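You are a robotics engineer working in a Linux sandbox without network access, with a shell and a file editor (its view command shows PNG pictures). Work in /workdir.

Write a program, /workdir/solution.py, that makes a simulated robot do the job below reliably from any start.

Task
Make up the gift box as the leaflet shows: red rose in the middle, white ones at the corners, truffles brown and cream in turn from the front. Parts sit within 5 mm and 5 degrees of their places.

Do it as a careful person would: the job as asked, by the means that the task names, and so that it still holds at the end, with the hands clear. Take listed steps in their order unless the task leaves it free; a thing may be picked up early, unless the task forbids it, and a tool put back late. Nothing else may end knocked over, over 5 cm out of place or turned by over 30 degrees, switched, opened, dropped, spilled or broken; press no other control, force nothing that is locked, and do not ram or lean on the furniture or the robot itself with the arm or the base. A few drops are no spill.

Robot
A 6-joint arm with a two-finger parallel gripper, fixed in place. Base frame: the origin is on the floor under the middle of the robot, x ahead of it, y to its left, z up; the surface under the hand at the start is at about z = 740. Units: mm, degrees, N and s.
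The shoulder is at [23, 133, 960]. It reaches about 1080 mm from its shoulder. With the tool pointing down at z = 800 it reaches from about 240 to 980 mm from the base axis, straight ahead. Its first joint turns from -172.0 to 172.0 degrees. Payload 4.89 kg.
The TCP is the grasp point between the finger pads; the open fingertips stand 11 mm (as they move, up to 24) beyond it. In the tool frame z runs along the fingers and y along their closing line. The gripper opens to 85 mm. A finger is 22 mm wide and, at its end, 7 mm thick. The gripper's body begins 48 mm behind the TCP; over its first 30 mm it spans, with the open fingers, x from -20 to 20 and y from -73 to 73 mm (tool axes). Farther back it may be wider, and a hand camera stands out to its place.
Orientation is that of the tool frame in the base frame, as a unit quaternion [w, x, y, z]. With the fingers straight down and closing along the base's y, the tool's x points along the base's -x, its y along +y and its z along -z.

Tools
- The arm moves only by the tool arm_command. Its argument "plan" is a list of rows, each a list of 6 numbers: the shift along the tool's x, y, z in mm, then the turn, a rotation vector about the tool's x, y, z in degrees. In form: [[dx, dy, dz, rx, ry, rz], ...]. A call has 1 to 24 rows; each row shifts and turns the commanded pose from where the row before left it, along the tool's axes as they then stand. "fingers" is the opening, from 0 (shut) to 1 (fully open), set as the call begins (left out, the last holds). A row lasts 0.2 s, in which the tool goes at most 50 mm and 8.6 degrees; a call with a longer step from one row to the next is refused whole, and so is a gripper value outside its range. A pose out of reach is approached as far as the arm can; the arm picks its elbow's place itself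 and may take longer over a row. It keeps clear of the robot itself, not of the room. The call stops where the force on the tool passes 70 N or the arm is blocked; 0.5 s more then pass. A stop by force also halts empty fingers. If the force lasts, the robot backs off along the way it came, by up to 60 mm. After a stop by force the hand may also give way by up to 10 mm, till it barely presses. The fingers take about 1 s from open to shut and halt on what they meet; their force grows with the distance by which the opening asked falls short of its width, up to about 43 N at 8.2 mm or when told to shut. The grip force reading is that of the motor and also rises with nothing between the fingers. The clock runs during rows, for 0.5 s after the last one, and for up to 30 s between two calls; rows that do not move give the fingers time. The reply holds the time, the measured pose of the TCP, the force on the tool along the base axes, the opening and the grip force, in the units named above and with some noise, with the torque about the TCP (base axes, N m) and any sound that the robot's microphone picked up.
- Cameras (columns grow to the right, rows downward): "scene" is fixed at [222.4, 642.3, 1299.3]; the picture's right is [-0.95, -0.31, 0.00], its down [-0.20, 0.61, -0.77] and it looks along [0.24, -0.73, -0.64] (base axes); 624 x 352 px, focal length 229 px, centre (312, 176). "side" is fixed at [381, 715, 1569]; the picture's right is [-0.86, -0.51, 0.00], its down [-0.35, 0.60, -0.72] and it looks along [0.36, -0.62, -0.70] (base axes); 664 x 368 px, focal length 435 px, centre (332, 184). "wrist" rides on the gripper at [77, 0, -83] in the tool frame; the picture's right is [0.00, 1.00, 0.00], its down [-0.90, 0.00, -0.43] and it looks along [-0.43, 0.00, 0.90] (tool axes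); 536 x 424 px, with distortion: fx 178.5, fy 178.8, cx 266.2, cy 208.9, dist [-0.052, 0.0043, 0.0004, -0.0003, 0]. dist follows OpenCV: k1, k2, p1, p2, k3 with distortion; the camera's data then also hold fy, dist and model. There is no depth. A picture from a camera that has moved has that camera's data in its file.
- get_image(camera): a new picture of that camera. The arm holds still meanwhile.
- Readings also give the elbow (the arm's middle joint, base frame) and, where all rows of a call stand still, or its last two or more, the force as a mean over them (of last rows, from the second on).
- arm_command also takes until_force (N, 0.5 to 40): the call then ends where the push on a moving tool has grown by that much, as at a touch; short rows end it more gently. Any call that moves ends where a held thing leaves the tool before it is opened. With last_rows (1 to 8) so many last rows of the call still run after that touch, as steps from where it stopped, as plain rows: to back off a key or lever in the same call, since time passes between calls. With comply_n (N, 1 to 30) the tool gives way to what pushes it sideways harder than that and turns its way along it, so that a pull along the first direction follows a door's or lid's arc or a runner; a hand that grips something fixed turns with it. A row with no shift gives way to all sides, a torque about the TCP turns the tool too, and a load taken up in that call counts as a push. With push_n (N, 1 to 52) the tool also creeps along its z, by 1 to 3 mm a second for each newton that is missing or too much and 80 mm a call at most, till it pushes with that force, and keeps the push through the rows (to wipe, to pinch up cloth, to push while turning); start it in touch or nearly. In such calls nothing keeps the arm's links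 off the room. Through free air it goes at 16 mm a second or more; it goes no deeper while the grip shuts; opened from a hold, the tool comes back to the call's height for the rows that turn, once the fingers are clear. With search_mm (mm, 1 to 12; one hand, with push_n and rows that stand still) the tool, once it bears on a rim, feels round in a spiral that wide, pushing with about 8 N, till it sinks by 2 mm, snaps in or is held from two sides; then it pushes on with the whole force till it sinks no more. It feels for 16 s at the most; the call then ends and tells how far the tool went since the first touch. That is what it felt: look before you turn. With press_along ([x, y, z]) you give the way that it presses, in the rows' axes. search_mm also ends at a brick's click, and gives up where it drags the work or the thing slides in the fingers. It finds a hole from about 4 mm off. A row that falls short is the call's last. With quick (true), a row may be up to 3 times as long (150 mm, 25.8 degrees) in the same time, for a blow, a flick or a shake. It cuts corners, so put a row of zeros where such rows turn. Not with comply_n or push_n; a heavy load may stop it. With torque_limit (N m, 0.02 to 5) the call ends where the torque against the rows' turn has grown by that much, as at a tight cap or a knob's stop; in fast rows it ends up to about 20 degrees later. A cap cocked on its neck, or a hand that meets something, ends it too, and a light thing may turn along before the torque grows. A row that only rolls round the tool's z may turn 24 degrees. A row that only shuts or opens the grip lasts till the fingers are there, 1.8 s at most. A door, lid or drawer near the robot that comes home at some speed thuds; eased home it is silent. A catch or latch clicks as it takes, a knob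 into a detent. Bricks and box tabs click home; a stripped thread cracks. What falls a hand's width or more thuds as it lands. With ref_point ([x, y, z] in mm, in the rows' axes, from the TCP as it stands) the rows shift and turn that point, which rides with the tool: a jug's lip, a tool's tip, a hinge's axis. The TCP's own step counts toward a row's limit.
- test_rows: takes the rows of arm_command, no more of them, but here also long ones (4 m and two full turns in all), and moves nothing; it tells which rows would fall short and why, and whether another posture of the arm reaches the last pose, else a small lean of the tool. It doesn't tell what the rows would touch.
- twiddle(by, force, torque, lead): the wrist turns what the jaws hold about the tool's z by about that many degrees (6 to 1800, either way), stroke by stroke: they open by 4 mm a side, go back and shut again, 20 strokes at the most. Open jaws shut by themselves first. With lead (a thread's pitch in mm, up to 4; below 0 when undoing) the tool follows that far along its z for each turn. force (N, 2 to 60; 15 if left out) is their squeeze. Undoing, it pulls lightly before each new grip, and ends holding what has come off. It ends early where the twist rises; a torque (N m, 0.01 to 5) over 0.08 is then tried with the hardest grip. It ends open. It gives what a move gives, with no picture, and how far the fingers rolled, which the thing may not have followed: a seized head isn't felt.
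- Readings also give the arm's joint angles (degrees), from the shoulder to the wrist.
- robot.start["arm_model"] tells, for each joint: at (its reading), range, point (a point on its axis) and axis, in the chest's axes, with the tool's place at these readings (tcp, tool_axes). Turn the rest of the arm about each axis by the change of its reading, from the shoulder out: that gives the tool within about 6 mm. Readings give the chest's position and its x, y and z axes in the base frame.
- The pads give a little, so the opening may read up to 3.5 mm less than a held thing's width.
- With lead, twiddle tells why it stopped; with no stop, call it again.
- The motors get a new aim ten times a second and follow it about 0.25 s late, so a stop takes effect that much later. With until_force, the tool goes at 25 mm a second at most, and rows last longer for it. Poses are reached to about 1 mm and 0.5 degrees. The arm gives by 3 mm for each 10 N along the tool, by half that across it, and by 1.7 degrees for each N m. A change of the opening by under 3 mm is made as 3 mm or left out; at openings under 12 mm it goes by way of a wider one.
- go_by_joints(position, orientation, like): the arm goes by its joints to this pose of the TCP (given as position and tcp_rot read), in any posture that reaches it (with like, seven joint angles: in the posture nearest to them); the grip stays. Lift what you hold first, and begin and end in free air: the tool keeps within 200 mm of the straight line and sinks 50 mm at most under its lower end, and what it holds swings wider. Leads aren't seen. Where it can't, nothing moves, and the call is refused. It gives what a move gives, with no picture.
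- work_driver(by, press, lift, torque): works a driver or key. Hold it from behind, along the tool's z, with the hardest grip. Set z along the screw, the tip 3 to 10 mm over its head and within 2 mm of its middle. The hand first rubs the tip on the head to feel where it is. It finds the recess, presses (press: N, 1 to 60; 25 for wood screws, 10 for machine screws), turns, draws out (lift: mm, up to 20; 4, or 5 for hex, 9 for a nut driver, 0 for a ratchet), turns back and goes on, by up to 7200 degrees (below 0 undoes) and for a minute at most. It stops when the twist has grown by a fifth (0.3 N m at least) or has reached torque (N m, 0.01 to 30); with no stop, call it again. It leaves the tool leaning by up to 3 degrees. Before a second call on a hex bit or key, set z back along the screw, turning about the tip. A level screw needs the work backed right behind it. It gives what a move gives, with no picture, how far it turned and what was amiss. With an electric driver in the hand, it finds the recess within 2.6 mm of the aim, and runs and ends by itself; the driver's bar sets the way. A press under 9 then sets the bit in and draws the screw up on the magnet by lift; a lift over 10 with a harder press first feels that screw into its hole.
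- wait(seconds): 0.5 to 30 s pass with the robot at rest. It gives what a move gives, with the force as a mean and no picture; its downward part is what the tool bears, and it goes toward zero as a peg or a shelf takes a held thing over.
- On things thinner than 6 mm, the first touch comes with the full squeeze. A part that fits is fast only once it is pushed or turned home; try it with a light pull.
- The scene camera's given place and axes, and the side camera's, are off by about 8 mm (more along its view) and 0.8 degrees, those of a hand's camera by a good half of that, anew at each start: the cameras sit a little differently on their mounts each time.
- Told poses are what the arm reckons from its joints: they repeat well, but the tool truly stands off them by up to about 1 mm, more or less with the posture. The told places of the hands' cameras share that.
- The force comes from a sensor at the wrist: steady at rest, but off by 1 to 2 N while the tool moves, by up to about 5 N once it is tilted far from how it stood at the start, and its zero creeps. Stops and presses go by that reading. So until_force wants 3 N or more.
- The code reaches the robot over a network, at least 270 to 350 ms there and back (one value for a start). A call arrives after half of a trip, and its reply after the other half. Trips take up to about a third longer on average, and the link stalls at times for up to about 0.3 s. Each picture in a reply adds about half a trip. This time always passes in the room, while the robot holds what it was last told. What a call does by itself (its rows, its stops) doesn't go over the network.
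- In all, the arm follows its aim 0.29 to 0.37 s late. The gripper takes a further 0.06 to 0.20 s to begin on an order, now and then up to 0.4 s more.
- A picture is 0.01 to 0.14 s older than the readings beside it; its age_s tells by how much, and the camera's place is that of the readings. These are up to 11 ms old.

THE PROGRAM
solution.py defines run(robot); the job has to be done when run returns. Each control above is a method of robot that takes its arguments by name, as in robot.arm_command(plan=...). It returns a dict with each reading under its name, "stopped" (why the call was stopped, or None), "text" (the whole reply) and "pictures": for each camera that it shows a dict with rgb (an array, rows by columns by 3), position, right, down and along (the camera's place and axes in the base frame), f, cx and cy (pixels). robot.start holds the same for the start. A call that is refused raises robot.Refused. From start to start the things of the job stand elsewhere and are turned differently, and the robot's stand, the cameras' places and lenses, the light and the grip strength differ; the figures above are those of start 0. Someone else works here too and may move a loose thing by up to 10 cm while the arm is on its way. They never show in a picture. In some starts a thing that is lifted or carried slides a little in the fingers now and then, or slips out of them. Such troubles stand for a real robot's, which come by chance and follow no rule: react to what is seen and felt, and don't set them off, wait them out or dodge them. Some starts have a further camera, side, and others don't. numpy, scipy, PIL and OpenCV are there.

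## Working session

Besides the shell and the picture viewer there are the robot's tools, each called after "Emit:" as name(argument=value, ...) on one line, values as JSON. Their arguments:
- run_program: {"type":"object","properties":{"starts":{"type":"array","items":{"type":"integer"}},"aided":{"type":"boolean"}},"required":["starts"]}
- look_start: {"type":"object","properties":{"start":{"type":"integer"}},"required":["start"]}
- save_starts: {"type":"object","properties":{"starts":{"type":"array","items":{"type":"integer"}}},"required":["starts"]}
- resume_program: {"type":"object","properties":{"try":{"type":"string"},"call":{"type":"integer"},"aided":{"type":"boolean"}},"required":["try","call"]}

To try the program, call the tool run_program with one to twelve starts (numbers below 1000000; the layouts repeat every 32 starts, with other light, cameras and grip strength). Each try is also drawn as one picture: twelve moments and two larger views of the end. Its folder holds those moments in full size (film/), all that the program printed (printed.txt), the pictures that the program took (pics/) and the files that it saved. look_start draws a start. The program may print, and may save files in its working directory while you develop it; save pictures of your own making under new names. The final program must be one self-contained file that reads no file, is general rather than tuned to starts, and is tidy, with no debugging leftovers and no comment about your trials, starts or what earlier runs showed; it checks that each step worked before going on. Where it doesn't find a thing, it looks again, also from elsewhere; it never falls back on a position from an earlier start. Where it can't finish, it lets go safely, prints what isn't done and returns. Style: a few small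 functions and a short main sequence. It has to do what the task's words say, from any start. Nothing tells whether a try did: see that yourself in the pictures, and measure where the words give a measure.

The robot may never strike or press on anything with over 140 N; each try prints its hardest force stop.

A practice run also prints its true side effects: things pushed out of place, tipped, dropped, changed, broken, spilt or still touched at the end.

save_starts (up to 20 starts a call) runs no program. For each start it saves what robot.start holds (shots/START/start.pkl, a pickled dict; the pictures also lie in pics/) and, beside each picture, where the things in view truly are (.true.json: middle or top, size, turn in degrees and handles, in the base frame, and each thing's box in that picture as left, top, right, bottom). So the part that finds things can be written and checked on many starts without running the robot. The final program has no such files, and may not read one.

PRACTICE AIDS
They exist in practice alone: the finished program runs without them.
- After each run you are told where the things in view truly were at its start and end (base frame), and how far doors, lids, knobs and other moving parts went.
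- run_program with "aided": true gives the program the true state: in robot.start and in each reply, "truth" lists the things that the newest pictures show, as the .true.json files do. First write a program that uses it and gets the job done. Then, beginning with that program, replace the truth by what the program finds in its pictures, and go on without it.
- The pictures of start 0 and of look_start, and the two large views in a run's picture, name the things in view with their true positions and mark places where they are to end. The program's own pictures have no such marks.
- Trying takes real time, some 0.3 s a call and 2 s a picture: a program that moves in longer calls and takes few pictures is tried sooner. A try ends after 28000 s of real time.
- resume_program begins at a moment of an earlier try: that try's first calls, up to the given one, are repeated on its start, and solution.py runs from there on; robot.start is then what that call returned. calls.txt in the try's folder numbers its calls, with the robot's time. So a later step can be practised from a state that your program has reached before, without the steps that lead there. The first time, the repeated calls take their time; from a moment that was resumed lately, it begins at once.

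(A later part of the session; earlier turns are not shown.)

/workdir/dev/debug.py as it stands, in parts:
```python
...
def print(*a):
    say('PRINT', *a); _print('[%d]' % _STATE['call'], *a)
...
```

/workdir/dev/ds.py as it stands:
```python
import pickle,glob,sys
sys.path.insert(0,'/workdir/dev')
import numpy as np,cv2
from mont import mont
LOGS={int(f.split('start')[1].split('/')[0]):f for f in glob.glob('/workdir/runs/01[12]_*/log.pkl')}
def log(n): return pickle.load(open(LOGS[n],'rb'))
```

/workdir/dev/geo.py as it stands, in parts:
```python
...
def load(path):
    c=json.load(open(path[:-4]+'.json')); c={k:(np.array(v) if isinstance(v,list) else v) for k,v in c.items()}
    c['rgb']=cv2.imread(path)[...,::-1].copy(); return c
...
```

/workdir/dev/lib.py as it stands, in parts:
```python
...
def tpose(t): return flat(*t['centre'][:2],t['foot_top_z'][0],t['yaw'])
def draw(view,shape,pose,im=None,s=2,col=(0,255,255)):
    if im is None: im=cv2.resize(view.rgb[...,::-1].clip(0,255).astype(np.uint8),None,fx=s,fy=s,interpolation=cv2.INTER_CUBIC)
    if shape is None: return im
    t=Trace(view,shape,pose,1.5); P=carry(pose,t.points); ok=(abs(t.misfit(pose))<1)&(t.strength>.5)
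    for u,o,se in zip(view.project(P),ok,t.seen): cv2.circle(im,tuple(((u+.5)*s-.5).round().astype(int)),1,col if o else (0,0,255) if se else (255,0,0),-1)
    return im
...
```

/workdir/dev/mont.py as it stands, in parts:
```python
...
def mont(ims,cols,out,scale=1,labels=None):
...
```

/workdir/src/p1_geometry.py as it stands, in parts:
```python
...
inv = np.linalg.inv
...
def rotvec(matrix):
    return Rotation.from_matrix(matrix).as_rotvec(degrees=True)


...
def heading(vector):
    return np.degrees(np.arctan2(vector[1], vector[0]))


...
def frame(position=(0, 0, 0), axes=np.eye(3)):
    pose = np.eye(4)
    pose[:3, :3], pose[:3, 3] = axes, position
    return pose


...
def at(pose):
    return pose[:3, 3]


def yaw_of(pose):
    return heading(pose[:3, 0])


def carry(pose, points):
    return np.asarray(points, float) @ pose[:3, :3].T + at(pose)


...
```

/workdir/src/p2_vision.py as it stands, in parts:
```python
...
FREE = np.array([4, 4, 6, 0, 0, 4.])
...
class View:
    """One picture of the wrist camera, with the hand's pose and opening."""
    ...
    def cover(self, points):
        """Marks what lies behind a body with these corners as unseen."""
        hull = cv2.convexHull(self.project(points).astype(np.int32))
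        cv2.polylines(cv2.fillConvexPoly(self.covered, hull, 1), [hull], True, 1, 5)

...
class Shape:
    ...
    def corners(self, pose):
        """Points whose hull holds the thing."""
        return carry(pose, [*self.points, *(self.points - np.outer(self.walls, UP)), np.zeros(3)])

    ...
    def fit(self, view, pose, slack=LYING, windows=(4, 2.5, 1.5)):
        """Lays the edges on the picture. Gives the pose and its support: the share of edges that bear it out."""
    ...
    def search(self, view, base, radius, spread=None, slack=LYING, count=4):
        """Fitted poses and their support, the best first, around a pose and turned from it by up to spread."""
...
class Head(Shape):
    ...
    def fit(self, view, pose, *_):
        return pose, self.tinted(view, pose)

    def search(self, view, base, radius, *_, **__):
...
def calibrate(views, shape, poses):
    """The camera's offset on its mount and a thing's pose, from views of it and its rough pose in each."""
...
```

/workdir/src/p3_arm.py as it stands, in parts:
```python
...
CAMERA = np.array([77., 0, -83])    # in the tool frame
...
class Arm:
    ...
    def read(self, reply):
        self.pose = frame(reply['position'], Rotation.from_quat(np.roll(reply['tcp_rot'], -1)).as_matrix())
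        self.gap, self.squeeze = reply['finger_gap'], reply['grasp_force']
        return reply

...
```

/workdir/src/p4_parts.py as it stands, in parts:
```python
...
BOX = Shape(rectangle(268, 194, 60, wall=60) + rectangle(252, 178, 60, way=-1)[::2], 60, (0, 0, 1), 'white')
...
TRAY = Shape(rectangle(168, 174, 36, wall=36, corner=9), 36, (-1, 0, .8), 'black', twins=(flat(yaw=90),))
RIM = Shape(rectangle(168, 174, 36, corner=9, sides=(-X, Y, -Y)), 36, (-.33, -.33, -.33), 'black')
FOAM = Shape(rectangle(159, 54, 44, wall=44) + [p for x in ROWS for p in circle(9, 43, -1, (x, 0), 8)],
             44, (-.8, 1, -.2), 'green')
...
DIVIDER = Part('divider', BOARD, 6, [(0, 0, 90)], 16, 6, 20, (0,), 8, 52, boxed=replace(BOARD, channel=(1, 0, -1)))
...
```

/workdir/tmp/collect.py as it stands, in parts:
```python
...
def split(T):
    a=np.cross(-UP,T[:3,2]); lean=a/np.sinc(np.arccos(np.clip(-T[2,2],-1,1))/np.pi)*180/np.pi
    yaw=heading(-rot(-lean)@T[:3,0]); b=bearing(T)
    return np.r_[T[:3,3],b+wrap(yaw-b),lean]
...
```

```bash
cd /workdir; cat runs/015_start32/log.txt | head -130 | cut -c1-220
```

```text
[4 6s]   find_box -> None (757.7 42.3 740.0 y-89.8)
[6 10s]     search white [[(755.6 37.5 744.2 y-89.8) 0.92] [(755.5 70.0 744.3 y-89.8) 0.62] [(785.1 37.5 744.0 y-90.0) 0.34]]
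[6 10s]     fit white by (-0.1 -0.0 0.0 y0.0) 0.92
[9 18s]     search white [[(760.6 40.4 740.4 y-89.9) 0.89] [(760.5 54.5 740.4 y-89.8) 0.73] [(760.6 21.3 740.1 y-89.9) 0.59]]
[9 18s]     fit white by (-0.1 -0.0 0.0 y0.0) 0.92
[9 18s]     fit white by (0.0 0.0 0.0 y-0.0) 0.90
[11 22s]     search white [[(758.8 39.5 739.9 y-89.8) 0.92] [(758.8 53.6 739.8 y-89.9) 0.58] [(758.8 18.2 739.8 y-89.9) 0.50]]
[11 22s]     fit white by (0.0 0.0 0.0 y0.0) 0.92
[11 22s]     fit white by (0.2 -0.2 0.0 y-0.0) 0.91
[11 22s]     fit white by (-0.4 0.1 0.0 y-0.0) 0.89
[13 26s]     search white [[(758.2 39.0 740.4 y-89.9) 0.90] [(758.2 23.5 740.4 y-89.9) 0.52] [(776.8 39.1 740.5 y-89.8) 0.50]]
[13 26s]     fit white by (0.2 0.0 0.0 y-0.0) 0.92
[13 26s]     fit white by (0.2 -0.2 0.0 y-0.0) 0.89
[13 26s]     fit white by (-0.4 0.1 0.0 y0.0) 0.92
[13 26s]     fit white by (-0.0 -0.0 0.0 y-0.0) 0.90
[15 28s]     search white [[(758.6 39.0 739.8 y-90.0) 0.90] [(758.6 20.8 739.8 y-90.0) 0.50] [(774.6 39.0 739.8 y-89.9) 0.47]]
[15 28s]     fit white by (0.3 0.0 0.0 y-0.0) 0.92
[15 28s]     fit white by (0.1 -0.3 0.0 y-0.0) 0.90
[15 28s]     fit white by (-0.4 0.1 0.0 y0.1) 0.92
[15 28s]     fit white by (-0.0 -0.0 0.0 y-0.0) 0.90
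[15 28s]     fit white by (0.0 0.0 0.0 y-0.0) 0.89
[17 33s]     search white [[(758.7 39.2 740.1 y-90.1) 0.83] [(758.7 62.1 740.1 y-90.1) 0.63] [(784.9 39.1 740.2 y-89.8) 0.36]]
[17 33s]     fit white by (0.4 -0.1 0.0 y-0.0) 0.92
[17 33s]     fit white by (0.2 -0.2 0.0 y-0.0) 0.89
[17 33s]     fit white by (-0.4 0.1 0.0 y0.1) 0.92
[17 33s]     fit white by (-0.0 -0.1 0.0 y-0.0) 0.90
[17 33s]     fit white by (0.0 -0.1 0.0 y-0.0) 0.88
[17 33s]     fit white by (-0.1 0.1 0.0 y-0.0) 0.87
[17 33s]   calibrate -> None (758.4 39.1 740.0 y-90.1)[-1.2 -0.7  4.4][ 0.  -0.4  0.1]
[25 57s]   survey [divider liner foam bar] -> None 
        red(880.7 327.9 745.0 y144.9)0.93
        white(740.5 280.8 745.0 y164.7)0.96
        white(786.0 368.6 745.0 y55.5)0.97
        white(850.2 393.7 745.0 y162.2)0.95
        white(761.7 440.5 745.0 y97.7)0.97
        pink(806.5 304.3 745.0 y-137.4)0.95
        pink(714.0 343.4 745.0 y-152.5)0.98
        pink(685.7 414.2 745.0 y127.7)0.99
        pink(829.5 467.9 745.0 y155.0)0.95
        white(603.2 312.2 740.0 y-89.3)0.96
        wood(603.5 85.8 746.0 y13.9)0.94
        wood(563.3 -54.3 746.0 y-0.1)0.59
        green(849.8 -139.4 740.0 y-1.2)0.96
        green(906.6 -273.8 740.0 y-30.4)0.90
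        black(647.8 -201.9 740.0 y89.1)0.83
        green(881.3 -437.6 740.0 y-51.1)0.92
        white(920.4 -563.4 745.0 y140.1)0.71
[25 57s] INSTALL divider
[27 65s]     search wood [[(604.0 87.2 746.0 y14.1) 1.00] [(614.3 46.1 746.0 y14.0) 0.55] [(606.9 75.9 746.0 y14.1) 0.52]]
[27 65s]   plan_grip divider wood(604.0 87.2 746.0 y14.1)1.00 -> [(604.0 87.2 804.3 y104.1) (604.0 87.2 746.0 y-165.9)] 
[28 68s]    grip 20.0 -> 20.5 f0.1 F[-0.1, 0.1, 0.6]
[30 71s]     fit wood by (0.1 -0.1 0.0 y-0.1) 1.00
[35 79s]   enter (603.9 87.2 804.3 y104.0) 16 -> -0.35 
[36 81s]    grip 0.0 -> 5.9 f36.5 F[-0.5, 0.1, 1.0]
[37 82s] PUT divider
[39 86s]     fit wood by (-1.5 2.1 0.0 y-0.3) 0.99
[39 86s]   see_held v divider -> None [-2.9  1.4 58. ] up[   0.4    0.2 -100. ]
[39 86s]     fit white by (-0.2 -0.2 0.0 y-0.0) 0.90
[45 99s]    STOP stopped in row 23: the force on the tool changed by as much as was asked; the commanded pose now lies on the row's line, as far along as the tool got None [755.5, -17.9, 811.7] [-0.5, 0.0, 1.0] [-0.02, -
[45 99s]   enter (755.4 -18.1 804.0 y-179.9) 54 2.50 -> 7.70 
[46 100s]    grip 13.9 -> 14.1 f0.0 F[-0.3, 0.3, 0.5]
[47 102s] INSPECT divider
[49 104s]     fit white by (0.1 0.4 0.0 y-0.0) 0.92
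[49 104s]     fit wood by (-0.5 0.3 0.0 y0.3) 1.00
[49 104s]   see_built v divider [4. 4. 0. 0. 0. 4.] -> True (55.5 0.3 8.0 y0.3)
[49 104s] INSTALL liner
[51 108s]     search black [[(647.5 -204.0 740.0 y89.1) 0.98] [(644.9 -200.5 740.0 y179.0) 0.51] [(617.7 -203.4 740.0 y89.1) 0.41]]
[51 108s]   plan_grip liner black(647.5 -204.0 740.0 y89.1)1.00 -> [(646.2 -286.6 792.3 y179.1) (647.5 -204.0 740.0 y-90.9)] 
[52 110s]    grip 20.0 -> 20.0 f0.0 F[-0.7, 0.7, 0.4]
[54 113s]     fit black by (-0.1 -0.1 0.0 y-0.0) 0.98
[59 121s]   enter (646.1 -286.5 792.3 y179.1) 8 -> -0.48 
[60 122s]    grip 0.0 -> 2.9 f32.5 F[-0.3, 0.5, 0.4]
[61 124s] PUT liner
[63 128s]     fit black by (2.8 0.5 -0.0 y-0.2) 0.73
[63 128s]   see_held v liner -> None [ 0.1 80.1 52.1] up[  -0.2    0.4 -100. ]
[63 128s]     fit white by (-0.3 -0.2 0.0 y-0.0) 0.52
[63 128s]     search white [[(758.3 39.5 740.0 y-90.2) 0.52] [(746.5 81.4 740.0 y-83.9) 0.16]]
[65 130s]     fit white by (0.7 -0.1 0.0 y-0.1) 0.68
[65 130s]     search white [[(758.3 38.6 740.0 y-90.1) 0.68] [(712.4 38.5 740.0 y-89.6) 0.23] [(693.8 38.5 740.0 y-89.7) 0.20]]
[67 132s]     fit black by (1.0 0.1 0.0 y-0.1) 0.73
[67 132s]   see_held v liner -> None [-0.  79.  52.1] up[  -0.2    0.4 -100. ]
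[67 132s]     fit white by (-0.5 -0.1 0.0 y-0.1) 0.52
[67 132s]     search white [[(758.4 39.1 740.0 y-90.3) 0.52] [(744.9 80.9 740.0 y-83.8) 0.11]]
[69 134s]     fit white by (-0.2 -0.1 0.0 y-0.1) 0.68
[69 134s]     search white [[(758.2 38.8 740.0 y-90.2) 0.68] [(692.4 38.7 740.0 y-89.9) 0.21] [(711.3 38.7 740.0 y-89.7) 0.21]]
[71 137s]     fit black by (0.7 -0.1 0.0 y-0.0) 0.73
[71 137s]   see_held v liner -> None [ 0.1 78.3 52.1] up[  -0.2    0.4 -100. ]
[71 137s]     fit white by (-0.3 0.1 0.0 y0.0) 0.52
[71 137s]     search white [[(758.3 39.1 740.0 y-90.2) 0.53] [(746.2 80.0 740.0 y-83.8) 0.19]]
[73 139s]     fit white by (0.2 -0.0 0.0 y0.0) 0.71
[73 139s]     search white [[(758.3 38.6 740.0 y-90.2) 0.71] [(724.3 38.8 740.0 y-90.4) 0.22] [(692.2 38.7 740.0 y-89.8) 0.20]]
[75 141s]     fit black by (0.9 0.7 0.0 y0.0) 0.74
[75 141s]   see_held v liner -> None [-0.6 77.4 52.1] up[  -0.2    0.4 -100. ]
[75 141s]     fit white by (-0.4 -0.2 0.0 y0.1) 0.59
[75 141s]     search white [[(758.2 39.1 740.0 y-90.1) 0.61] [(746.7 79.4 740.0 y-84.0) 0.18]]
[79 150s]   enter (756.7 0.5 822.8 y179.9) 31 2.50 -> 0.50 
[80 152s]    grip 15.0 -> 14.7 f0.0 F[-0.1, 0.7, 0.7]
[81 153s] INSPECT liner
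[83 156s]     fit white by (0.0 0.5 0.0 y-0.1) 0.59
[83 156s]     search white [[(758.6 39.0 740.0 y-90.2) 0.59] [(758.6 46.7 740.0 y-90.1) 0.45] [(758.5 -13.0 740.0 y-90.1) 0.30]]
[83 156s] PRINT the box is not where it was
[83 156s] PUT_BACK liner
[92 180s]   survey [liner foam bar foam bar] 740 9 -> None 
        wood(563.3 -54.3 746.0 y-0.1)0.59
        pale(604.2 225.2 743.5 y-89.3)1.00
        pale(602.2 399.2 743.5 y-89.3)1.00
        brown(603.5 283.2 743.5 y-89.3)1.00
        brown(602.8 341.2 743.5 y-89.3)1.00
        pale(636.0 95.3 746.5 y14.1)1.00
        pale(572.0 79.1 746.5 y14.1)1.00
        white(759.0 442.9 745.0 y131.2)0.94
        pink(683.0 415.8 745.0 y126.6)0.96
        red(880.7 322.1 745.0 y58.7)0.93
        white(740.5 276.7 745.0 y174.9)0.98
        white(786.0 364.0 745.0 y60.4)0.95
        white(850.0 389.2 745.0 y172.5)0.93
        pink(807.1 300.3 745.0 y46.1)0.96
        pink(714.6 339.6 745.0 y-155.0)0.97
        white(603.6 312.5 740.0 y-89.3)0.96
        green(881.3 -437.6 740.0 y-51.1)0.90
        green(906.3 -273.5 740.0 y-30.1)0.92
        green(849.0 -139.6 740.0 y-1.2)0.87
        white(342.1 -199.0 745.0 y64.4)0.68
[100 208s]   survey [liner foam bar foam bar] 860 -9 -> None 
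        wood(563.3 -54.3 746.0 y-0.1)0.59
        pale(604.2 225.2 743.5 y-89.3)1.00
        pale(602.2 399.2 743.5 y-89.3)1.00
        brown(603.5 283.2 743.5 y-89.3)1.00
        brown(602.8 341.2 743.5 y-89.3)1.00
        pale(636.0 95.3 746.5 y14.1)1.00
```

```bash
cd /workdir; cat >> dev/lib.py <<'E'
_PK={}
def pk(run):
    d=glob.glob(f'/workdir/runs/{run}*')[0]
    if d not in _PK: _PK[d]=pickle.load(open(d+'/pics.pkl','rb'))
    return d,_PK[d]
def vw(run,n):
    d,P=pk(run); r=P[n]; f=f'{d}/pics/{n:03d}_wrist.png'; c=json.load(open(f[:-4]+'.json')); c['rgb']=cv2.imread(f)[...,::-1].copy(); c['dist']=np.array(c['dist'])
    return View(c,r['tool'],r['gap'],r['mount']),r
E
ls runs/015_start32/pics | head -8; cat > tmp/t18.py <<'E'
exec(open('dev/lib.py').read())
ims=[]
v,r=vw('015_start32',39); p=v.tool@r['held']; ims.append(draw(v,DIVIDER.boxed,p,draw(v,BOX,r['box'])))
v,r=vw('015_start32',63); p=v.tool@r['held']; im=draw(v,RIM,p); v.cover(TRAY.corners(p)); ims.append(draw(v,BOX,r['box'],im))
v,r=vw('015_start32',65); p=v.tool@r['held']; im=draw(v,RIM,p); v.cover(TRAY.corners(p)); ims.append(draw(v,BOX,r['box'],im))
v,r=vw('015_start32',83); ims.append(draw(v,BOX,r['box']))
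mont([i[:620] for i in ims],2,'tmp/a.png',1,[39,63,65,83])
E
python3 tmp/t18.py
```

```text
000_scene.json
000_scene.png
000_side.json
000_side.png
000_wrist.json
000_wrist.png
002_wrist.json
002_wrist.pngTraceback (most recent call last):
  File "/workdir/tmp/t18.py", line 3, in <module>
    v,r=vw('015_start32',39); p=v.tool@r['held']; ims.append(draw(v,DIVIDER.boxed,p,draw(v,BOX,r['box'])))
        ~~^^^^^^^^^^^^^^^^^^
  File "<string>", line 29, in vw
FileNotFoundError: [Errno 2] No such file or directory: '/workdir/runs/015_start32/pics/039_wrist.json'
```

View /workdir/tmp/a.png

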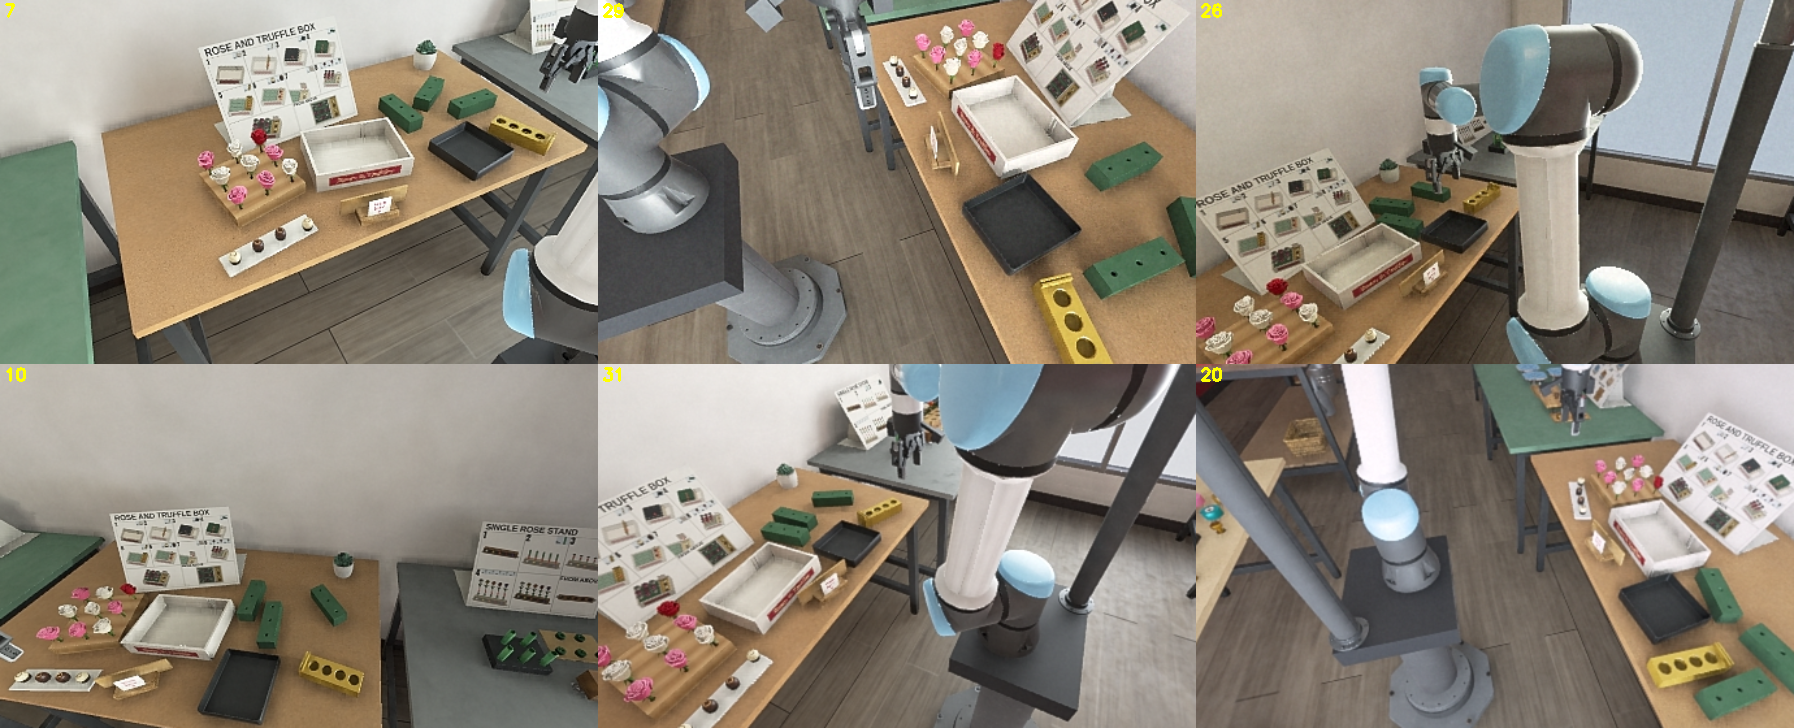

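```bash
cd /workdir; ls runs/015_start32/pics | grep png | tr '\n' ' '; head -12 runs/015_start32/calls.txt | cut -c1-150; python3 -c "
import pickle;print(list(pickle.load(open('runs/015_start32/pics.pkl','rb'))))"
```

```text
000_scene.png 000_side.png 000_wrist.png 002_wrist.png 005_wrist.png 007_wrist.png 011_wrist.png 013_wrist.png 016_wrist.png 019_wrist.png 021_wrist.png 024_wrist.png 027_wrist.png 030_wrist.png 033_wrist.png 036_wrist.png 040_wrist.png 051_wrist.png 065_wrist.png 067_wrist.png 071_wrist.png 082_wrist.png 084_wrist.png 087_wrist.png 089_wrist.png 091_wrist.png 093_wrist.png 096_wrist.png 105_wrist.png 109_wrist.png 111_wrist.png 114_wrist.png 116_wrist.png 119_wrist.png 121_wrist.png 124_wrist.png 126_wrist.png 131_wrist.png 133_wrist.png 136_wrist.png 138_wrist.png 141_wrist.png 143_wrist.png 145_wrist.png 148_wrist.png 153_wrist.png 155_wrist.png 157_wrist.png 160_wrist.png 162_wrist.png 164_wrist.png 167_wrist.png 169_wrist.png 1 2.4 s arm_command
2 2.7 s get_image
3 6.4 s arm_command
4 6.7 s get_image
5 10.4 s arm_command
6 10.7 s get_image
7 16.6 s arm_command
8 17.6 s arm_command
9 18.0 s get_image
10 21.5 s arm_command
11 21.8 s get_image
12 25.6 s arm_command
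[2, 4, 6, 9, 11, 13, 15, 17, 19, 21, 23, 25, 27, 30, 39, 49, 51, 54, 63, 65, 67, 69, 71, 73, 75, 83, 86, 88, 90, 92, 94, 96, 98, 100, 104, 106, 108, 110, 112, 114, 116, 118, 122, 124, 126, 128, 130, 132, 134, 136]
```

```bash
cd /workdir; ls runs/015_start32/pics | grep wrist.png | wc -l; cat runs/015_start32/pics/051_wrist.json | head -50 | tr -d '\n '; echo; python3 - <<'E'
import pickle,glob,json,numpy as np
P=pickle.load(open('runs/015_start32/pics.pkl','rb')); print(len(P))
fs=sorted(glob.glob('runs/015_start32/pics/*_wrist.json'))[1:]
for (k,r),f in list(zip(P.items(),fs))[10:24]:
    print(k,f[-14:-11],(r['tool']@[77,0,-83,1])[:3].round(),json.load(open(f))['position'])
E
```

```text
51
{"position":[684.1,-15.5,970.3],"right":[0.0024,1.0,0.0016],"down":[0.9068,-0.0029,0.4217],"along":[0.4217,0.0005,-0.9068],"f":178.5,"cx":266.2,"cy":208.9,"fy":178.8,"dist":[-0.052,0.0043,0.0004,-0.0003,0],"model":"radial","age_s":0.033}
50
23 030 [ 793. -111. 1130.] [794.0, -110.5, 1129.3]
25 033 [ 712. -365. 1130.] [713.2, -362.9, 1128.9]
27 036 [609. 102. 989.] [610.5, 102.6, 988.7]
30 040 [585. 161. 933.] [586.0, 161.6, 931.7]
39 051 [683. -17. 971.] [684.1, -15.5, 970.3]
49 065 [741. -16. 997.] [743.0, -14.8, 996.4]
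51 067 [ 630. -203.  989.] [630.8, -201.3, 988.2]
54 071 [ 569. -285.  920.] [570.3, -284.1, 919.6]
63 082 [681.  -5. 964.] [682.7, -3.9, 963.3]
65 084 [ 681.   -5. 1074.] [682.5, -4.3, 1073.5]
67 087 [681.  -3. 964.] [682.8, -2.2, 963.6]
69 089 [ 682.   -4. 1075.] [683.1, -2.3, 1073.5]
71 091 [682.  -2. 965.] [683.0, -0.9, 964.1]
73 093 [ 681.   -2. 1075.] [682.4, -0.8, 1074.1]
```

```bash
cd /workdir; python3 - <<'E'
s=open('dev/lib.py').read()
s=s.replace("f=f'{d}/pics/{n:03d}_wrist.png';","f=sorted(glob.glob(f'{d}/pics/*_wrist.png'),key=lambda f:int(f.split('/')[-1].split('_')[0]))[1+list(P).index(n)];")
open('dev/lib.py','w').write(s)
E
cat > tmp/t19.py <<'E'
exec(open('dev/lib.py').read())
def an(name,pairs):
    A=[];b=[];R=[]
    for T,C in pairs:
        A.append(np.hstack([np.eye(3),T[:3,:3]])); b.append(at(C)-carry(T,CAMERA)); R.append(rotvec((inv(T)@C)[:3,:3]))
    A=np.vstack(A); b=np.hstack(b); q=np.linalg.lstsq(np.vstack([A,.01*np.eye(6)]),np.r_[b,np.zeros(6)],rcond=None)[0]
    print(name,'base',q[:3],'tool',q[3:],'res',(b-A@q).reshape(-1,3).std(0),'rot sd',np.std(R,0))
for run in ('015_start32','015_start33'):
    an(run,[(v.tool,v.told) for v in (vw(run,n)[0] for n in pk(run)[1])])
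for n in sorted(LOGS): an(n,[(T,View(pic,T,g,np.eye(4)).told) for tag,T,g,pic,tr in log(n)])
E
python3 tmp/t19.py; python3 tmp/t18.py
```

```text
015_start32 base [1.46 1.2  0.25] tool [-0.02 -0.04  1.14] res [0.3  0.31 0.21] rot sd [0.07 0.08 0.06]
015_start33 base [-0.97  1.38 -0.5 ] tool [-0.14  0.02  0.34] res [0.23 0.24 0.23] rot sd [0.1  0.09 0.06]
34 base [-0.38 -1.76 -0.86] tool [-0.13  0.09  0.01] res [0.22 0.28 0.24] rot sd [0.13 0.08 0.08]
40 base [-1.29 -0.49 -0.18] tool [-0.16 -0.01  0.38] res [0.28 0.33 0.35] rot sd [0.11 0.09 0.1 ]
41 base [-1.94  0.3  -0.82] tool [-0.13  0.07  0.05] res [0.22 0.32 0.24] rot sd [0.1  0.1  0.06]
47 base [-0.23  1.24 -0.49] tool [-0.07 -0.    0.04] res [0.2  0.39 0.28] rot sd [0.09 0.11 0.07]
53 base [ 1.35  1.29 -1.4 ] tool [-0.19  0.02 -0.55] res [0.29 0.26 0.26] rot sd [0.1  0.12 0.07]
56 base [ 1.64 -0.54 -1.43] tool [-0.09 -0.07 -0.75] res [0.31 0.19 0.3 ] rot sd [0.08 0.1  0.05]
60 base [ 1.69  0.63 -0.86] tool [-0.14  0.03 -0.08] res [0.25 0.24 0.28] rot sd [0.1  0.09 0.05]
61 base [-0.12 -1.96 -0.73] tool [-0.13  0.01  0.18] res [0.29 0.27 0.22] rot sd [0.09 0.09 0.06]
```

View /workdir/tmp/a.png

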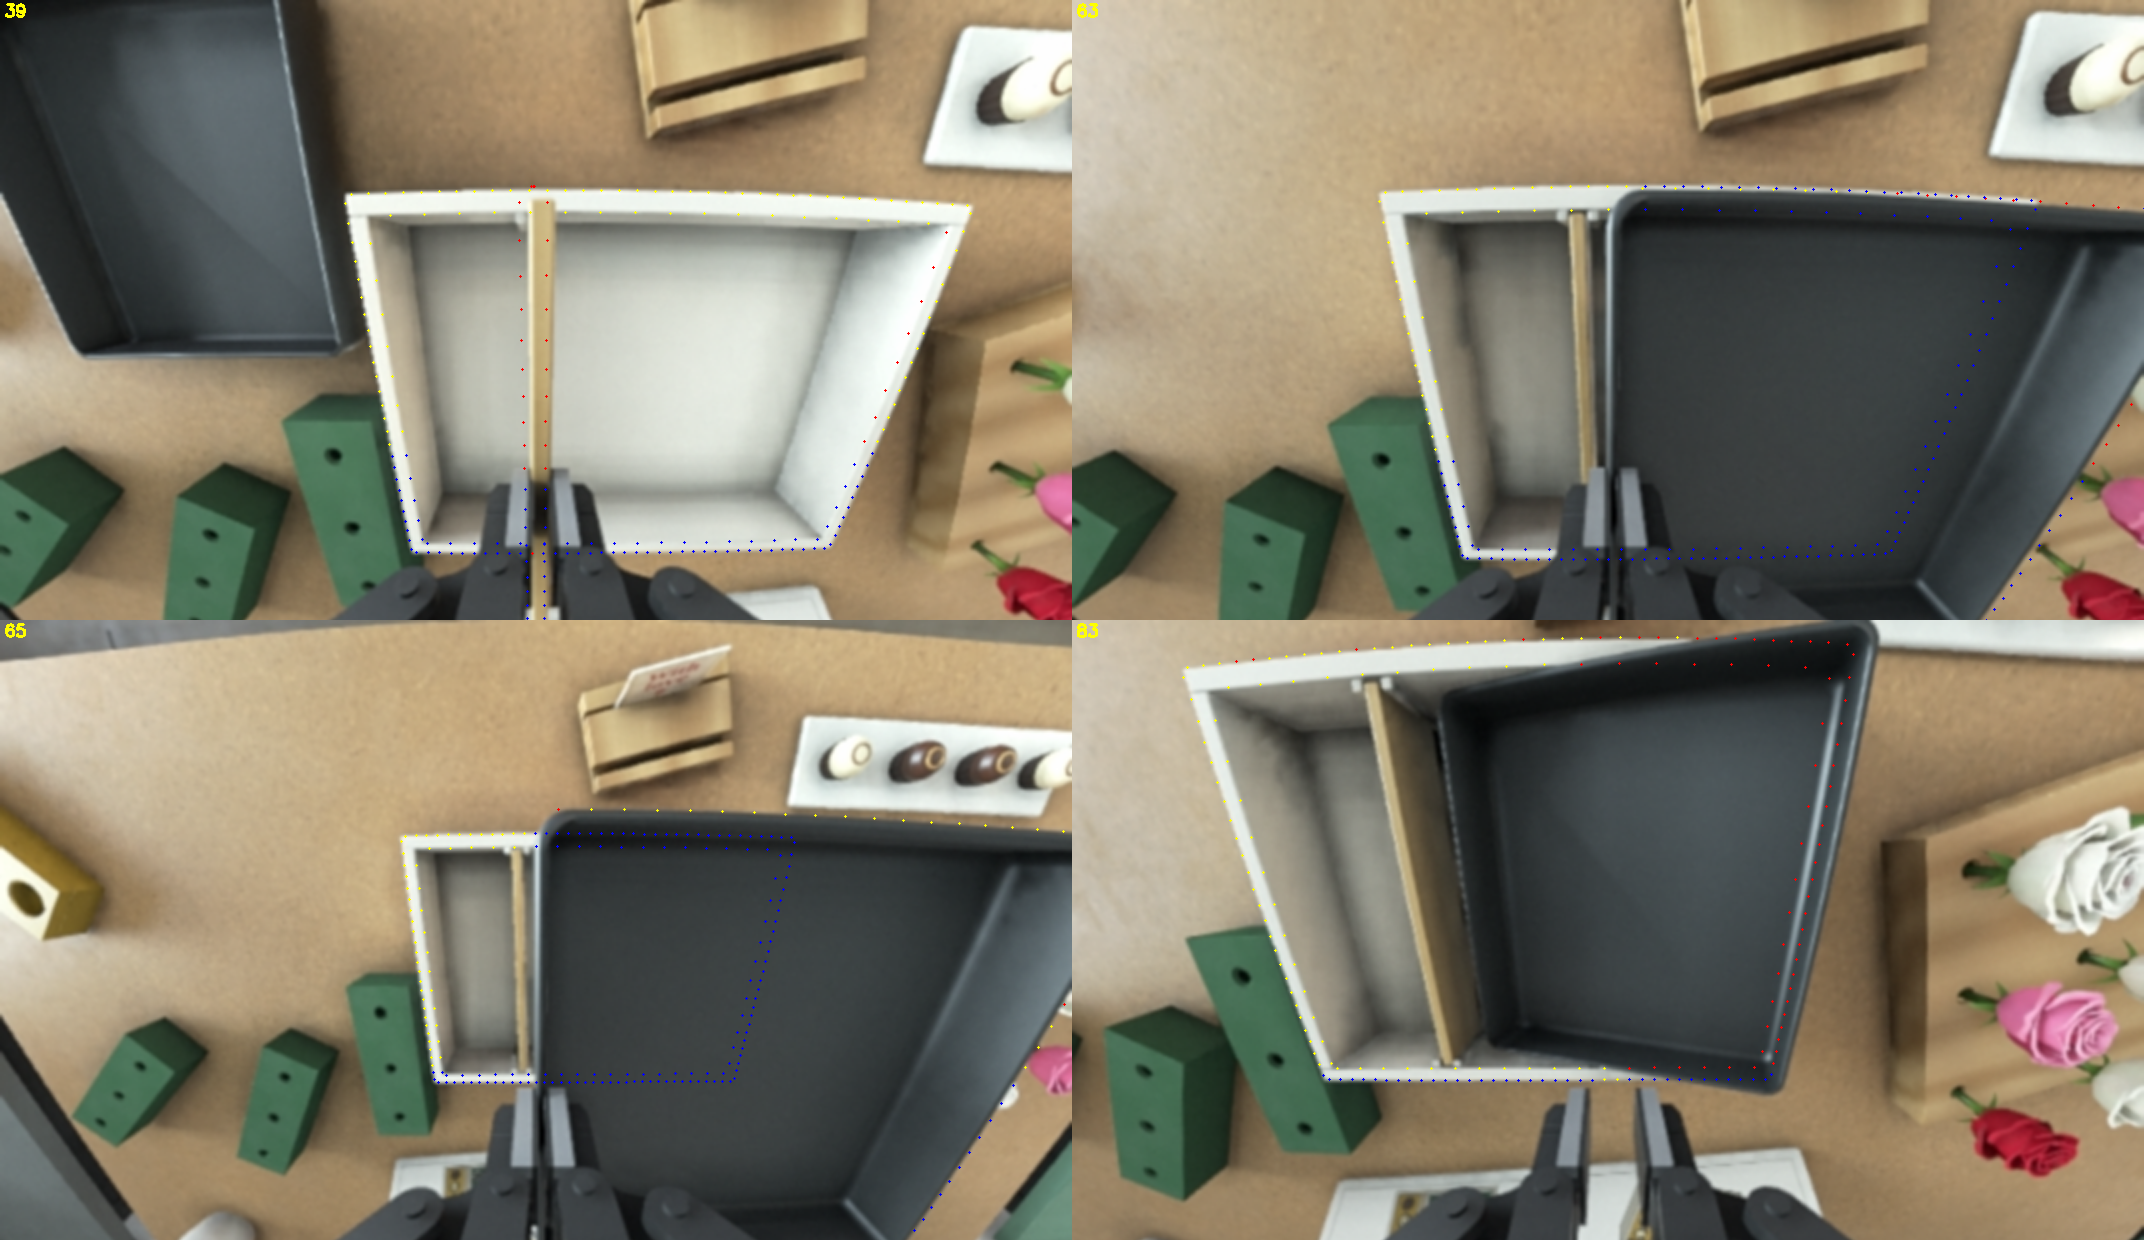

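```bash
cd /workdir; cat > tmp/t20.py <<'E'
exec(open('dev/lib.py').read())
run='015_start33'; prev=None
for n in list(pk(run)[1])[:45]:
    v,r=vw(run,n); d=at(v.told)-carry(v.tool,CAMERA)
    print(n,at(v.tool).round(),'yaw %.0f'%heading(-v.tool[:3,0]),d,rotvec((inv(v.tool)@v.told)[:3,:3]), at(inv(v.tool)@v.told))
for n in sorted(LOGS):
    L=[l for l in log(n) if l[0]=='cal']; box=tpose([t for t in L[0][4] if 'box' in t['name']][0]); out=[]
    for mode in (0,1):
        V=[View(pic,T,g,np.eye(4)) for tag,T,g,pic,tr in L]
        if mode:
            C=inv(V[0].tool)@V[0].told
            for v in V: v.told=v.pose=v.tool@C
        P=[BOX.search(v,box,25,5,FREE)[0][0] for v in V]
        m,b=calibrate(V,BOX,P)
        D=np.array([np.r_[at(inv(b)@f)[:2],yaw_of(inv(b)@f)] for f in (BOX.fit(v,b)[0] for v in V)])
        out.append(D.std(0))
    print(n,*out)
E
python3 tmp/t20.py
```

```text
2 [ 614.  480. 1085.] yaw 38 [-0.78  1.65 -1.19] [-20.03 -19.95  88.4 ] [ 76.59   1.79 -81.82]
4 [ 772.  109. 1083.] yaw 8 [-0.68  1.52 -0.46] [-19.71 -20.18  88.42] [ 77.46   1.6  -82.53]
6 [720. -13. 957.] yaw 94 [-1.05  1.56 -1.12] [-20.11 -19.86  88.41] [ 75.37   0.93 -81.89]
9 [ 740. -120.  956.] yaw -86 [-0.86  1.24 -0.82] [-19.89 -20.17  88.39] [ 78.29  -0.77 -82.18]
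11 [790. -88. 864.] yaw -41 [-0.97  1.15 -0.69] [-19.94 -20.03  88.32] [ 78.48   0.41 -82.4 ]
13 [ 797. -104.  887.] yaw 4 [-1.1   0.93 -1.21] [-19.89 -19.98  88.3 ] [ 78.03   1.01 -81.8 ]
15 [788.  -5. 887.] yaw 4 [-0.9   1.4  -0.87] [-19.85 -19.96  88.34] [ 77.8    1.46 -82.12]
17 [785. -23. 864.] yaw 49 [-0.9   1.31 -0.53] [-19.91 -19.97  88.35] [ 76.59   1.35 -82.09]
19 [ 769.  234. 1047.] yaw -68 [-0.88  1.19 -0.59] [-19.86 -20.05  88.36] [ 78.44  -0.35 -82.42]
21 [ 803.  -30. 1047.] yaw -87 [-1.28  1.19 -0.74] [-20.11 -20.13  88.37] [ 78.26  -1.21 -82.25]
23 [ 750. -290. 1048.] yaw -106 [-1.07  1.07 -0.67] [-19.99 -20.15  88.38] [ 77.75  -1.31 -82.34]
25 [ 614. -518. 1046.] yaw -125 [-0.62  1.05 -0.87] [-20.16 -20.25  88.44] [ 77.51  -1.11 -82.13]
27 [ 539. -137.  906.] yaw -125 [-0.77  1.02 -0.66] [-19.97 -19.99  88.39] [ 77.41  -1.21 -82.34]
30 [572. -87. 849.] yaw -89 [-1.18  1.35 -0.92] [-19.97 -20.14  88.36] [ 78.37  -1.15 -82.08]
39 [ 735. -115.  888.] yaw 4 [-0.89  1.31 -0.64] [-19.78 -19.91  88.43] [ 77.8    1.37 -82.37]
46 [ 794. -110.  915.] yaw 5 [-1.1   1.5  -0.75] [-19.91 -19.94  88.44] [ 77.97   1.59 -82.25]
48 [ 630. -339.  907.] yaw 5 [-0.81  1.57 -0.75] [-19.8  -20.01  88.44] [ 77.67   1.63 -82.26]
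51 [ 576. -422.  837.] yaw 1 [-0.77  1.36 -0.45] [-19.85 -19.98  88.42] [ 77.75   1.38 -82.55]
60 [ 734. -102.  882.] yaw 4 [-0.97  1.16 -0.79] [-19.85 -19.96  88.31] [ 77.89   1.22 -82.21]
70 [786. -16. 900.] yaw 5 [-0.4   1.76 -1.  ] [-19.84 -19.99  88.45] [ 77.25   1.79 -81.99]
72 [ 860. -261.  906.] yaw 5 [-0.87  1.7  -0.83] [-19.92 -20.08  88.35] [ 77.73   1.76 -82.17]
75 [ 800. -266.  841.] yaw -5 [-0.8   1.21 -0.81] [-19.83 -20.07  88.35] [ 77.9    1.13 -82.18]
78 [ 859. -272.  907.] yaw -5 [-0.94  1.06 -0.61] [-19.9  -20.08  88.36] [ 78.03   0.97 -82.38]
80 [ 905. -286.  906.] yaw -5 [-0.67  1.42 -1.09] [-19.82 -20.    88.48] [ 77.79   1.35 -81.91]
83 [ 871. -289.  842.] yaw -7 [-0.91  1.26 -0.89] [-19.97 -20.07  88.42] [ 78.05   1.15 -82.11]
92 [671. -24. 889.] yaw -85 [-1.64  1.67 -1.22] [-19.96 -20.05  88.34] [ 78.8   -1.49 -81.77]
102 [675. -82. 912.] yaw -85 [-0.86  1.31 -0.71] [-20.07 -20.05  88.35] [ 78.38  -0.75 -82.29]
104 [ 846. -421.  906.] yaw -85 [-1.26  1.06 -0.99] [-20.04 -20.14  88.27] [ 78.16  -1.17 -82.02]
107 [ 860. -371.  842.] yaw -21 [-0.87  1.47 -0.91] [-19.87 -20.03  88.32] [ 78.34   1.05 -82.09]
116 [780. -12. 889.] yaw -85 [-0.86  0.9  -1.  ] [-19.89 -20.06  88.35] [ 77.97  -0.78 -82.  ]
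127 [ 870. -373.  907.] yaw -21 [-0.72  1.74 -1.22] [-19.92 -19.97  88.34] [ 78.3    1.36 -81.78]
130 [ 859. -372.  841.] yaw -21 [-0.92  1.54 -0.82] [-19.93 -20.    88.34] [ 78.41   1.1  -82.18]
139 [782. -11. 887.] yaw -85 [-1.13  1.8  -0.53] [-19.98 -20.16  88.31] [ 78.88  -0.98 -82.46]
149 [786. -70. 912.] yaw -86 [-1.45  1.3  -1.  ] [-20.05 -20.11  88.25] [ 78.4   -1.35 -82.  ]
151 [ 772. -542.  906.] yaw -86 [-1.14  1.49 -0.7 ] [-19.94 -20.16  88.34] [ 78.58  -1.03 -82.31]
154 [ 803. -519.  842.] yaw -17 [-0.93  1.14 -0.44] [-19.81 -19.98  88.41] [ 78.22   0.82 -82.56]
163 [723.   5. 890.] yaw -85 [-0.5   1.25 -1.  ] [-19.9  -20.13  88.4 ] [ 78.29  -0.4  -82.  ]
174 [ 804. -494.  906.] yaw -17 [-0.57  1.99 -0.34] [-19.75 -20.09  88.4 ] [ 78.14   1.73 -82.66]
177 [ 804. -518.  841.] yaw -17 [-0.63  1.65 -0.54] [-19.81 -20.08  88.43] [ 78.09   1.39 -82.44]
193 [ 805. -492.  906.] yaw -18 [-0.75  1.22 -1.12] [-19.84 -20.    88.37] [ 78.09   0.94 -81.88]
195 [ 774. -475. 1016.] yaw -18 [-1.14  1.28 -0.45] [-19.79 -19.85  88.42] [ 78.48   0.88 -82.56]
197 [ 669.  320. 1046.] yaw -58 [-0.59  0.82 -0.71] [-19.85 -19.91  88.48] [ 78.01  -0.06 -82.29]
199 [ 738.   82. 1046.] yaw -78 [-0.71  1.34 -1.04] [-20.02 -20.2   88.32] [ 78.46  -0.41 -81.96]
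201 [ 726. -162. 1047.] yaw -97 [-0.94  1.27 -0.9 ] [-20.04 -20.15  88.32] [ 78.15  -1.08 -82.09]
203 [ 634. -389. 1046.] yaw -116 [-0.95  1.21 -0.56] [-19.99 -20.16  88.26] [ 77.68  -1.39 -82.44]
34 [0.18 0.2  0.04] [0.34 0.2  0.12]
40 [0.06 0.14 0.03] [0.33 0.13 0.07]
41 [0.29 0.14 0.03] [0.31 0.2  0.07]
47 [0.14 0.22 0.03] [0.34 0.13 0.08]
53 [0.28 0.2  0.03] [0.21 0.12 0.08]
56 [0.18 0.15 0.04] [0.27 0.31 0.05]
60 [0.18 0.11 0.03] [0.27 0.19 0.06]
61 [0.25 0.1  0.02] [0.32 0.2  0.07]
```

```bash
cd /workdir; cat > tmp/t21.py <<'E'
exec(open('dev/lib.py').read())
D=[]
for n in range(32):
    s=pickle.load(open(f'shots/{n}/start.pkl','rb')); T=frame(s['position'], Rotation.from_quat(np.roll(s['tcp_rot'], -1)).as_matrix())
    p=s['pictures']['wrist']; D.append(np.r_[carry(inv(T),p['position']),p['f'],p['cx'],p['cy'],T[:3,:3].T@p['along']*100,p['rgb'].shape[:2]])
D=np.array(D); print(D.mean(0),D.std(0),D.min(0),D.max(0),sep='\n')
E
python3 tmp/t21.py; grep -n -A12 "PUT foam" runs/015_start33/log.txt | cut -c1-200 | head -70
```

```text
[ 77.11  -0.01 -82.13 178.5  266.2  208.9  -43.    -0.01  90.28 424.   536.  ]
[1.26 1.3  0.38 0.   0.   0.   0.08 0.09 0.04 0.   0.  ]
[ 74.9   -2.1  -82.6  178.5  266.2  208.9  -43.19  -0.17  90.19 424.   536.  ]
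[ 79.     2.4  -80.3  178.5  266.2  208.9  -42.84   0.16  90.36 424.   536.  ]
102:[90 177s] PUT foam bar
103-[92 182s]     fit green by (-0.7 1.8 0.0 y0.1) 0.42
104-[92 182s]   see_held v foam bar -> None [ 0.2  1.9 58.6] up[  -0.    -0.4 -100. ]
105-[92 182s]     fit white by (-0.4 -0.4 0.0 y-0.1) 0.81
106-[92 182s]     fit black by (-1.1 -0.3 0.0 y0.3) 0.93
107-[92 182s]   see_built v liner -> True (-39.3 -1.5 8.0 y0.3)
108-[98 194s]   enter (668.5 -22.2 825.6 y94.8) 35 2.50 -> -0.60 
109-[99 195s]    grip 57.5 -> 57.2 f0.1 F[0.1, 0.1, 0.5]
110-[100 197s] INSPECT foam bar
111-[102 199s]     fit white by (0.4 0.4 0.0 y0.0) 0.91
112-[102 199s]     fit black by (-2.1 -0.7 0.0 y-0.2) 0.54
113-[102 199s]   see_built v liner -> True (-41.4 -2.2 8.0 y0.2)
114-[102 199s]     fit green by (2.9 0.1 0.0 y-0.0) 0.96
--
123:[114 223s] PUT foam bar
124-[116 227s]     fit green by (0.3 0.6 0.0 y1.3) 0.33
125-[116 227s] PRINT the foam bar sits askew in the hand
126-[116 227s] PUT_BACK foam bar
127-[122 242s]    STOP stopped in row 11: the force on the tool changed by as much as was asked; the commanded pose now lies on the row's line, as far along as the tool got None [860.1, -372.3, 798.6]
128-[122 242s]   enter (860.3 -372.2 797.1 y158.4 t0.5) 20 -> 1.50 
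129-[123 244s]    grip 57.5 -> 57.6 f0.0 F[-0.2, 0.2, 0.7]
130-[127 248s]     search green [[(859.2 -371.8 740.0 y-21.5) 0.93] [(911.6 -392.3 740.0 y-21.4) 0.42] [(834.1 -361.9 740.0 y-21.5) 0.38]]
131-[127 248s]   plan_grip foam bar green(859.2 -371.8 740.0 y-21.5)1.00 -> [(859.2 -371.8 796.5 y158.5) (859.2 -371.8 740.0 y-21.5)] 
132-[128 250s]    grip 62.0 -> 62.5 f0.1 F[0.0, -0.1, 0.4]
133-[130 252s]     fit green by (0.0 0.1 0.0 y0.0) 0.99
134-[135 260s]   enter (859.3 -371.7 796.5 y158.6) 9 -> -0.18 
135-[136 263s]    grip 44.0 -> 47.5 f14.3 F[0.1, -0.8, 2.5]
136:[137 264s] PUT foam bar
137-[139 269s]     fit green by (0.1 0.8 0.0 y0.0) 0.48
138-[139 269s]   see_held v foam bar -> None [-0.5  1.7 57.6] up[   0.6   -0.3 -100. ]
139-[139 269s]     fit white by (-0.5 -0.1 0.0 y-0.0) 0.74
140-[139 269s]     search white [[(731.1 -56.1 740.0 y-85.6) 0.74] [(713.2 -57.5 740.0 y-85.6) 0.46] [(745.8 -55.0 740.0 y-85.5) 0.39]]
141-[139 269s]     fit black by (-1.1 0.1 0.0 y-0.3) 0.15
142-[139 269s]   see_built v liner -> False (-41.4 -2.2 8.0 y0.2)
143-[145 281s]   enter (780.3 -10.4 824.6 y94.6 t0.4) 35 2.50 -> 0.80 
144-[146 282s]    grip 57.5 -> 57.6 f0.0 F[-0.3, 0.2, -0.3]
145-[147 284s] INSPECT foam bar
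146-[149 286s]     fit white by (0.4 -0.0 0.0 y-0.0) 0.96
147-[149 286s]     fit black by (-1.2 0.9 0.0 y-0.1) 0.06
148-[149 286s]   see_built v liner -> False (-41.4 -2.2 8.0 y0.2)
--
159:[161 310s] PUT foam bar
160-[163 315s]     fit green by (0.3 -1.5 -0.0 y-0.3) 0.37
161-[163 315s] PRINT the foam bar sits askew in the hand
162-[163 315s] PUT_BACK foam bar
163-[169 330s]   enter (803.1 -518.9 797.1 y162.8 t0.4) 20 -> 1.00 
164-[170 332s]    grip 57.5 -> 57.2 f0.1 F[-0.2, 0.1, 0.3]
165-[174 337s]     search green [[(823.3 -523.8 740.0 y-17.4) 0.99] [(876.2 -540.5 740.0 y-17.4) 0.43] [(769.0 -506.7 740.0 y-17.6) 0.41]]
166-[174 337s]   plan_grip foam bar green(823.3 -523.8 740.0 y-17.4)1.00 -> [(804.2 -517.8 796.5 y162.6) (823.3 -523.8 740.0 y-17.4)] 
167-[175 339s]    grip 62.0 -> 62.5 f0.0 F[-0.2, 0.1, 0.2]
168-[177 340s]     fit green by (0.2 -0.1 0.0 y-0.1) 0.90
169-[182 349s]   enter (804.3 -518.0 796.5 y162.5) 9 -> -0.88 
170-[183 352s]    grip 44.0 -> 47.5 f14.7 F[-0.5, 0.2, 2.7]
171:[184 353s] PUT foam bar
172-[185 357s]    STOP stopped in row 13: the held thing left the tool; the commanded pose is now the measured one None [648.4, -250.5, 964.5] [0.0, -0.2, 0.0] [0.05, -0.01, 0.03] 44.5
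173-[185 357s] PRINT the arm fell short of its goal
174-[185 357s] PUT_BACK foam bar
175-[188 366s]   enter (804.2 -518.0 795.6 y162.4) 20 -> -0.20 
176-[189 367s]    grip 54.5 -> 54.4 f0.1 F[0.1, 0.6, 0.0]
177-[193 372s]     search green [[(737.9 -399.3 740.0 y-34.6) 0.08] [(745.5 -384.1 740.0 y-17.5) 0.06] [(724.8 -412.8 740.0 y-53.5) 0.06]]
178-[195 374s]     search green [[(740.9 -394.4 740.0 y-28.9) 0.10] [(731.3 -387.6 740.0 y-27.7) 0.08] [(747.8 -365.9 740.0 y2.7) 0.07]]
179-[203 397s]   survey [foam bar insert brown truffle] 740 9 -> None 
180-        wood(703.3 276.4 746.0 y9.0)0.63
181-        wood(573.6 -141.9 746.0 y0.9)0.55
182-        wood(515.9 -170.8 746.0 y-0.5)0.54
183-        wood(731.3 -661.0 746.0 y-90.0)0.62
--
211:[215 421s] PUT foam bar
212-[217 425s]     fit green by (0.4 -1.0 0.0 y-0.6) 0.26
213-[217 425s] PRINT the foam bar sits askew in the hand
```

```bash
cd /workdir; cat > tmp/t18.py <<'E'
exec(open('dev/lib.py').read())
ims=[];N=(75,92,102,116,139,149)
for n in N:
    v,r=vw('015_start33',n); im=draw(v,None,None,s=1.5)
    if r['held'] is not None: im=draw(v,FOAM,v.tool@r['held'],im,s=1.5)
    if n>80: im=draw(v,RIM,r['box']@dict(r['built'])['liner'],im,s=1.5)
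    ims.append(im[:450,100:700])
mont(ims,3,'tmp/a.png',1,N)
E
python3 tmp/t18.py; sed -n 85,101p runs/015_start33/log.txt | cut -c1-200;  sed -n 114,116p runs/015_start33/log.txt | cut -c1-200
```

```text
[70 145s]     fit white by (-2.4 0.8 0.0 y0.4) 0.95
[70 145s]     fit black by (0.1 -1.2 0.0 y0.1) 1.00
[70 145s]   see_built v liner [4. 4. 0. 0. 0. 4.] -> True (-38.2 -1.2 8.0 y0.1)
[70 145s] INSTALL foam bar
[72 149s]     search green [[(800.4 -266.1 740.0 y-5.5) 0.94] [(859.9 -372.0 740.0 y-21.5) 0.93] [(744.0 -260.7 740.0 y-5.4) 0.64]]
[72 149s]   plan_grip foam bar green(800.4 -266.1 740.0 y-5.5)1.00 -> [(800.4 -266.1 796.5 y174.5) (800.4 -266.1 740.0 y-5.5)] 
[73 151s]    grip 62.0 -> 61.9 f0.1 F[-0.5, 0.1, 0.6]
[75 154s]     fit green by (-0.7 -0.2 0.0 y0.0) 0.01
[75 154s] PRINT the foam bar is no longer there
[75 154s] PUT_BACK foam bar
[78 158s]     search green [[(869.8 -288.6 740.0 y-6.5) 0.99] [(859.6 -372.4 740.0 y-21.5) 0.86] [(807.2 -351.6 740.0 y-21.7) 0.39]]
[80 161s]     search green [[(870.7 -288.5 740.0 y-6.5) 0.91] [(859.8 -372.0 740.0 y-21.6) 0.85] [(911.8 -392.2 740.0 y-21.1) 0.56]]
[80 161s]   plan_grip foam bar green(870.7 -288.5 740.0 y-6.5)1.00 -> [(870.7 -288.5 796.5 y173.5) (870.7 -288.5 740.0 y-6.5)] 
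[81 162s]    grip 62.0 -> 61.9 f0.0 F[-0.4, 0.0, 0.6]
[83 164s]     fit green by (-0.0 -0.0 0.0 y-0.0) 0.97
[88 173s]   enter (870.6 -288.5 796.5 y173.5) 9 -> 0.42 
[89 176s]    grip 44.0 -> 47.5 f15.3 F[-0.5, 0.6, 3.8]
[102 199s]     fit green by (2.9 0.1 0.0 y-0.0) 0.96
[102 199s]   see_built v foam bar [4. 4. 0. 0. 0. 4.] -> True (-38.3 -58.4 12.0 y0.2)
[102 199s] INSTALL foam bar
```

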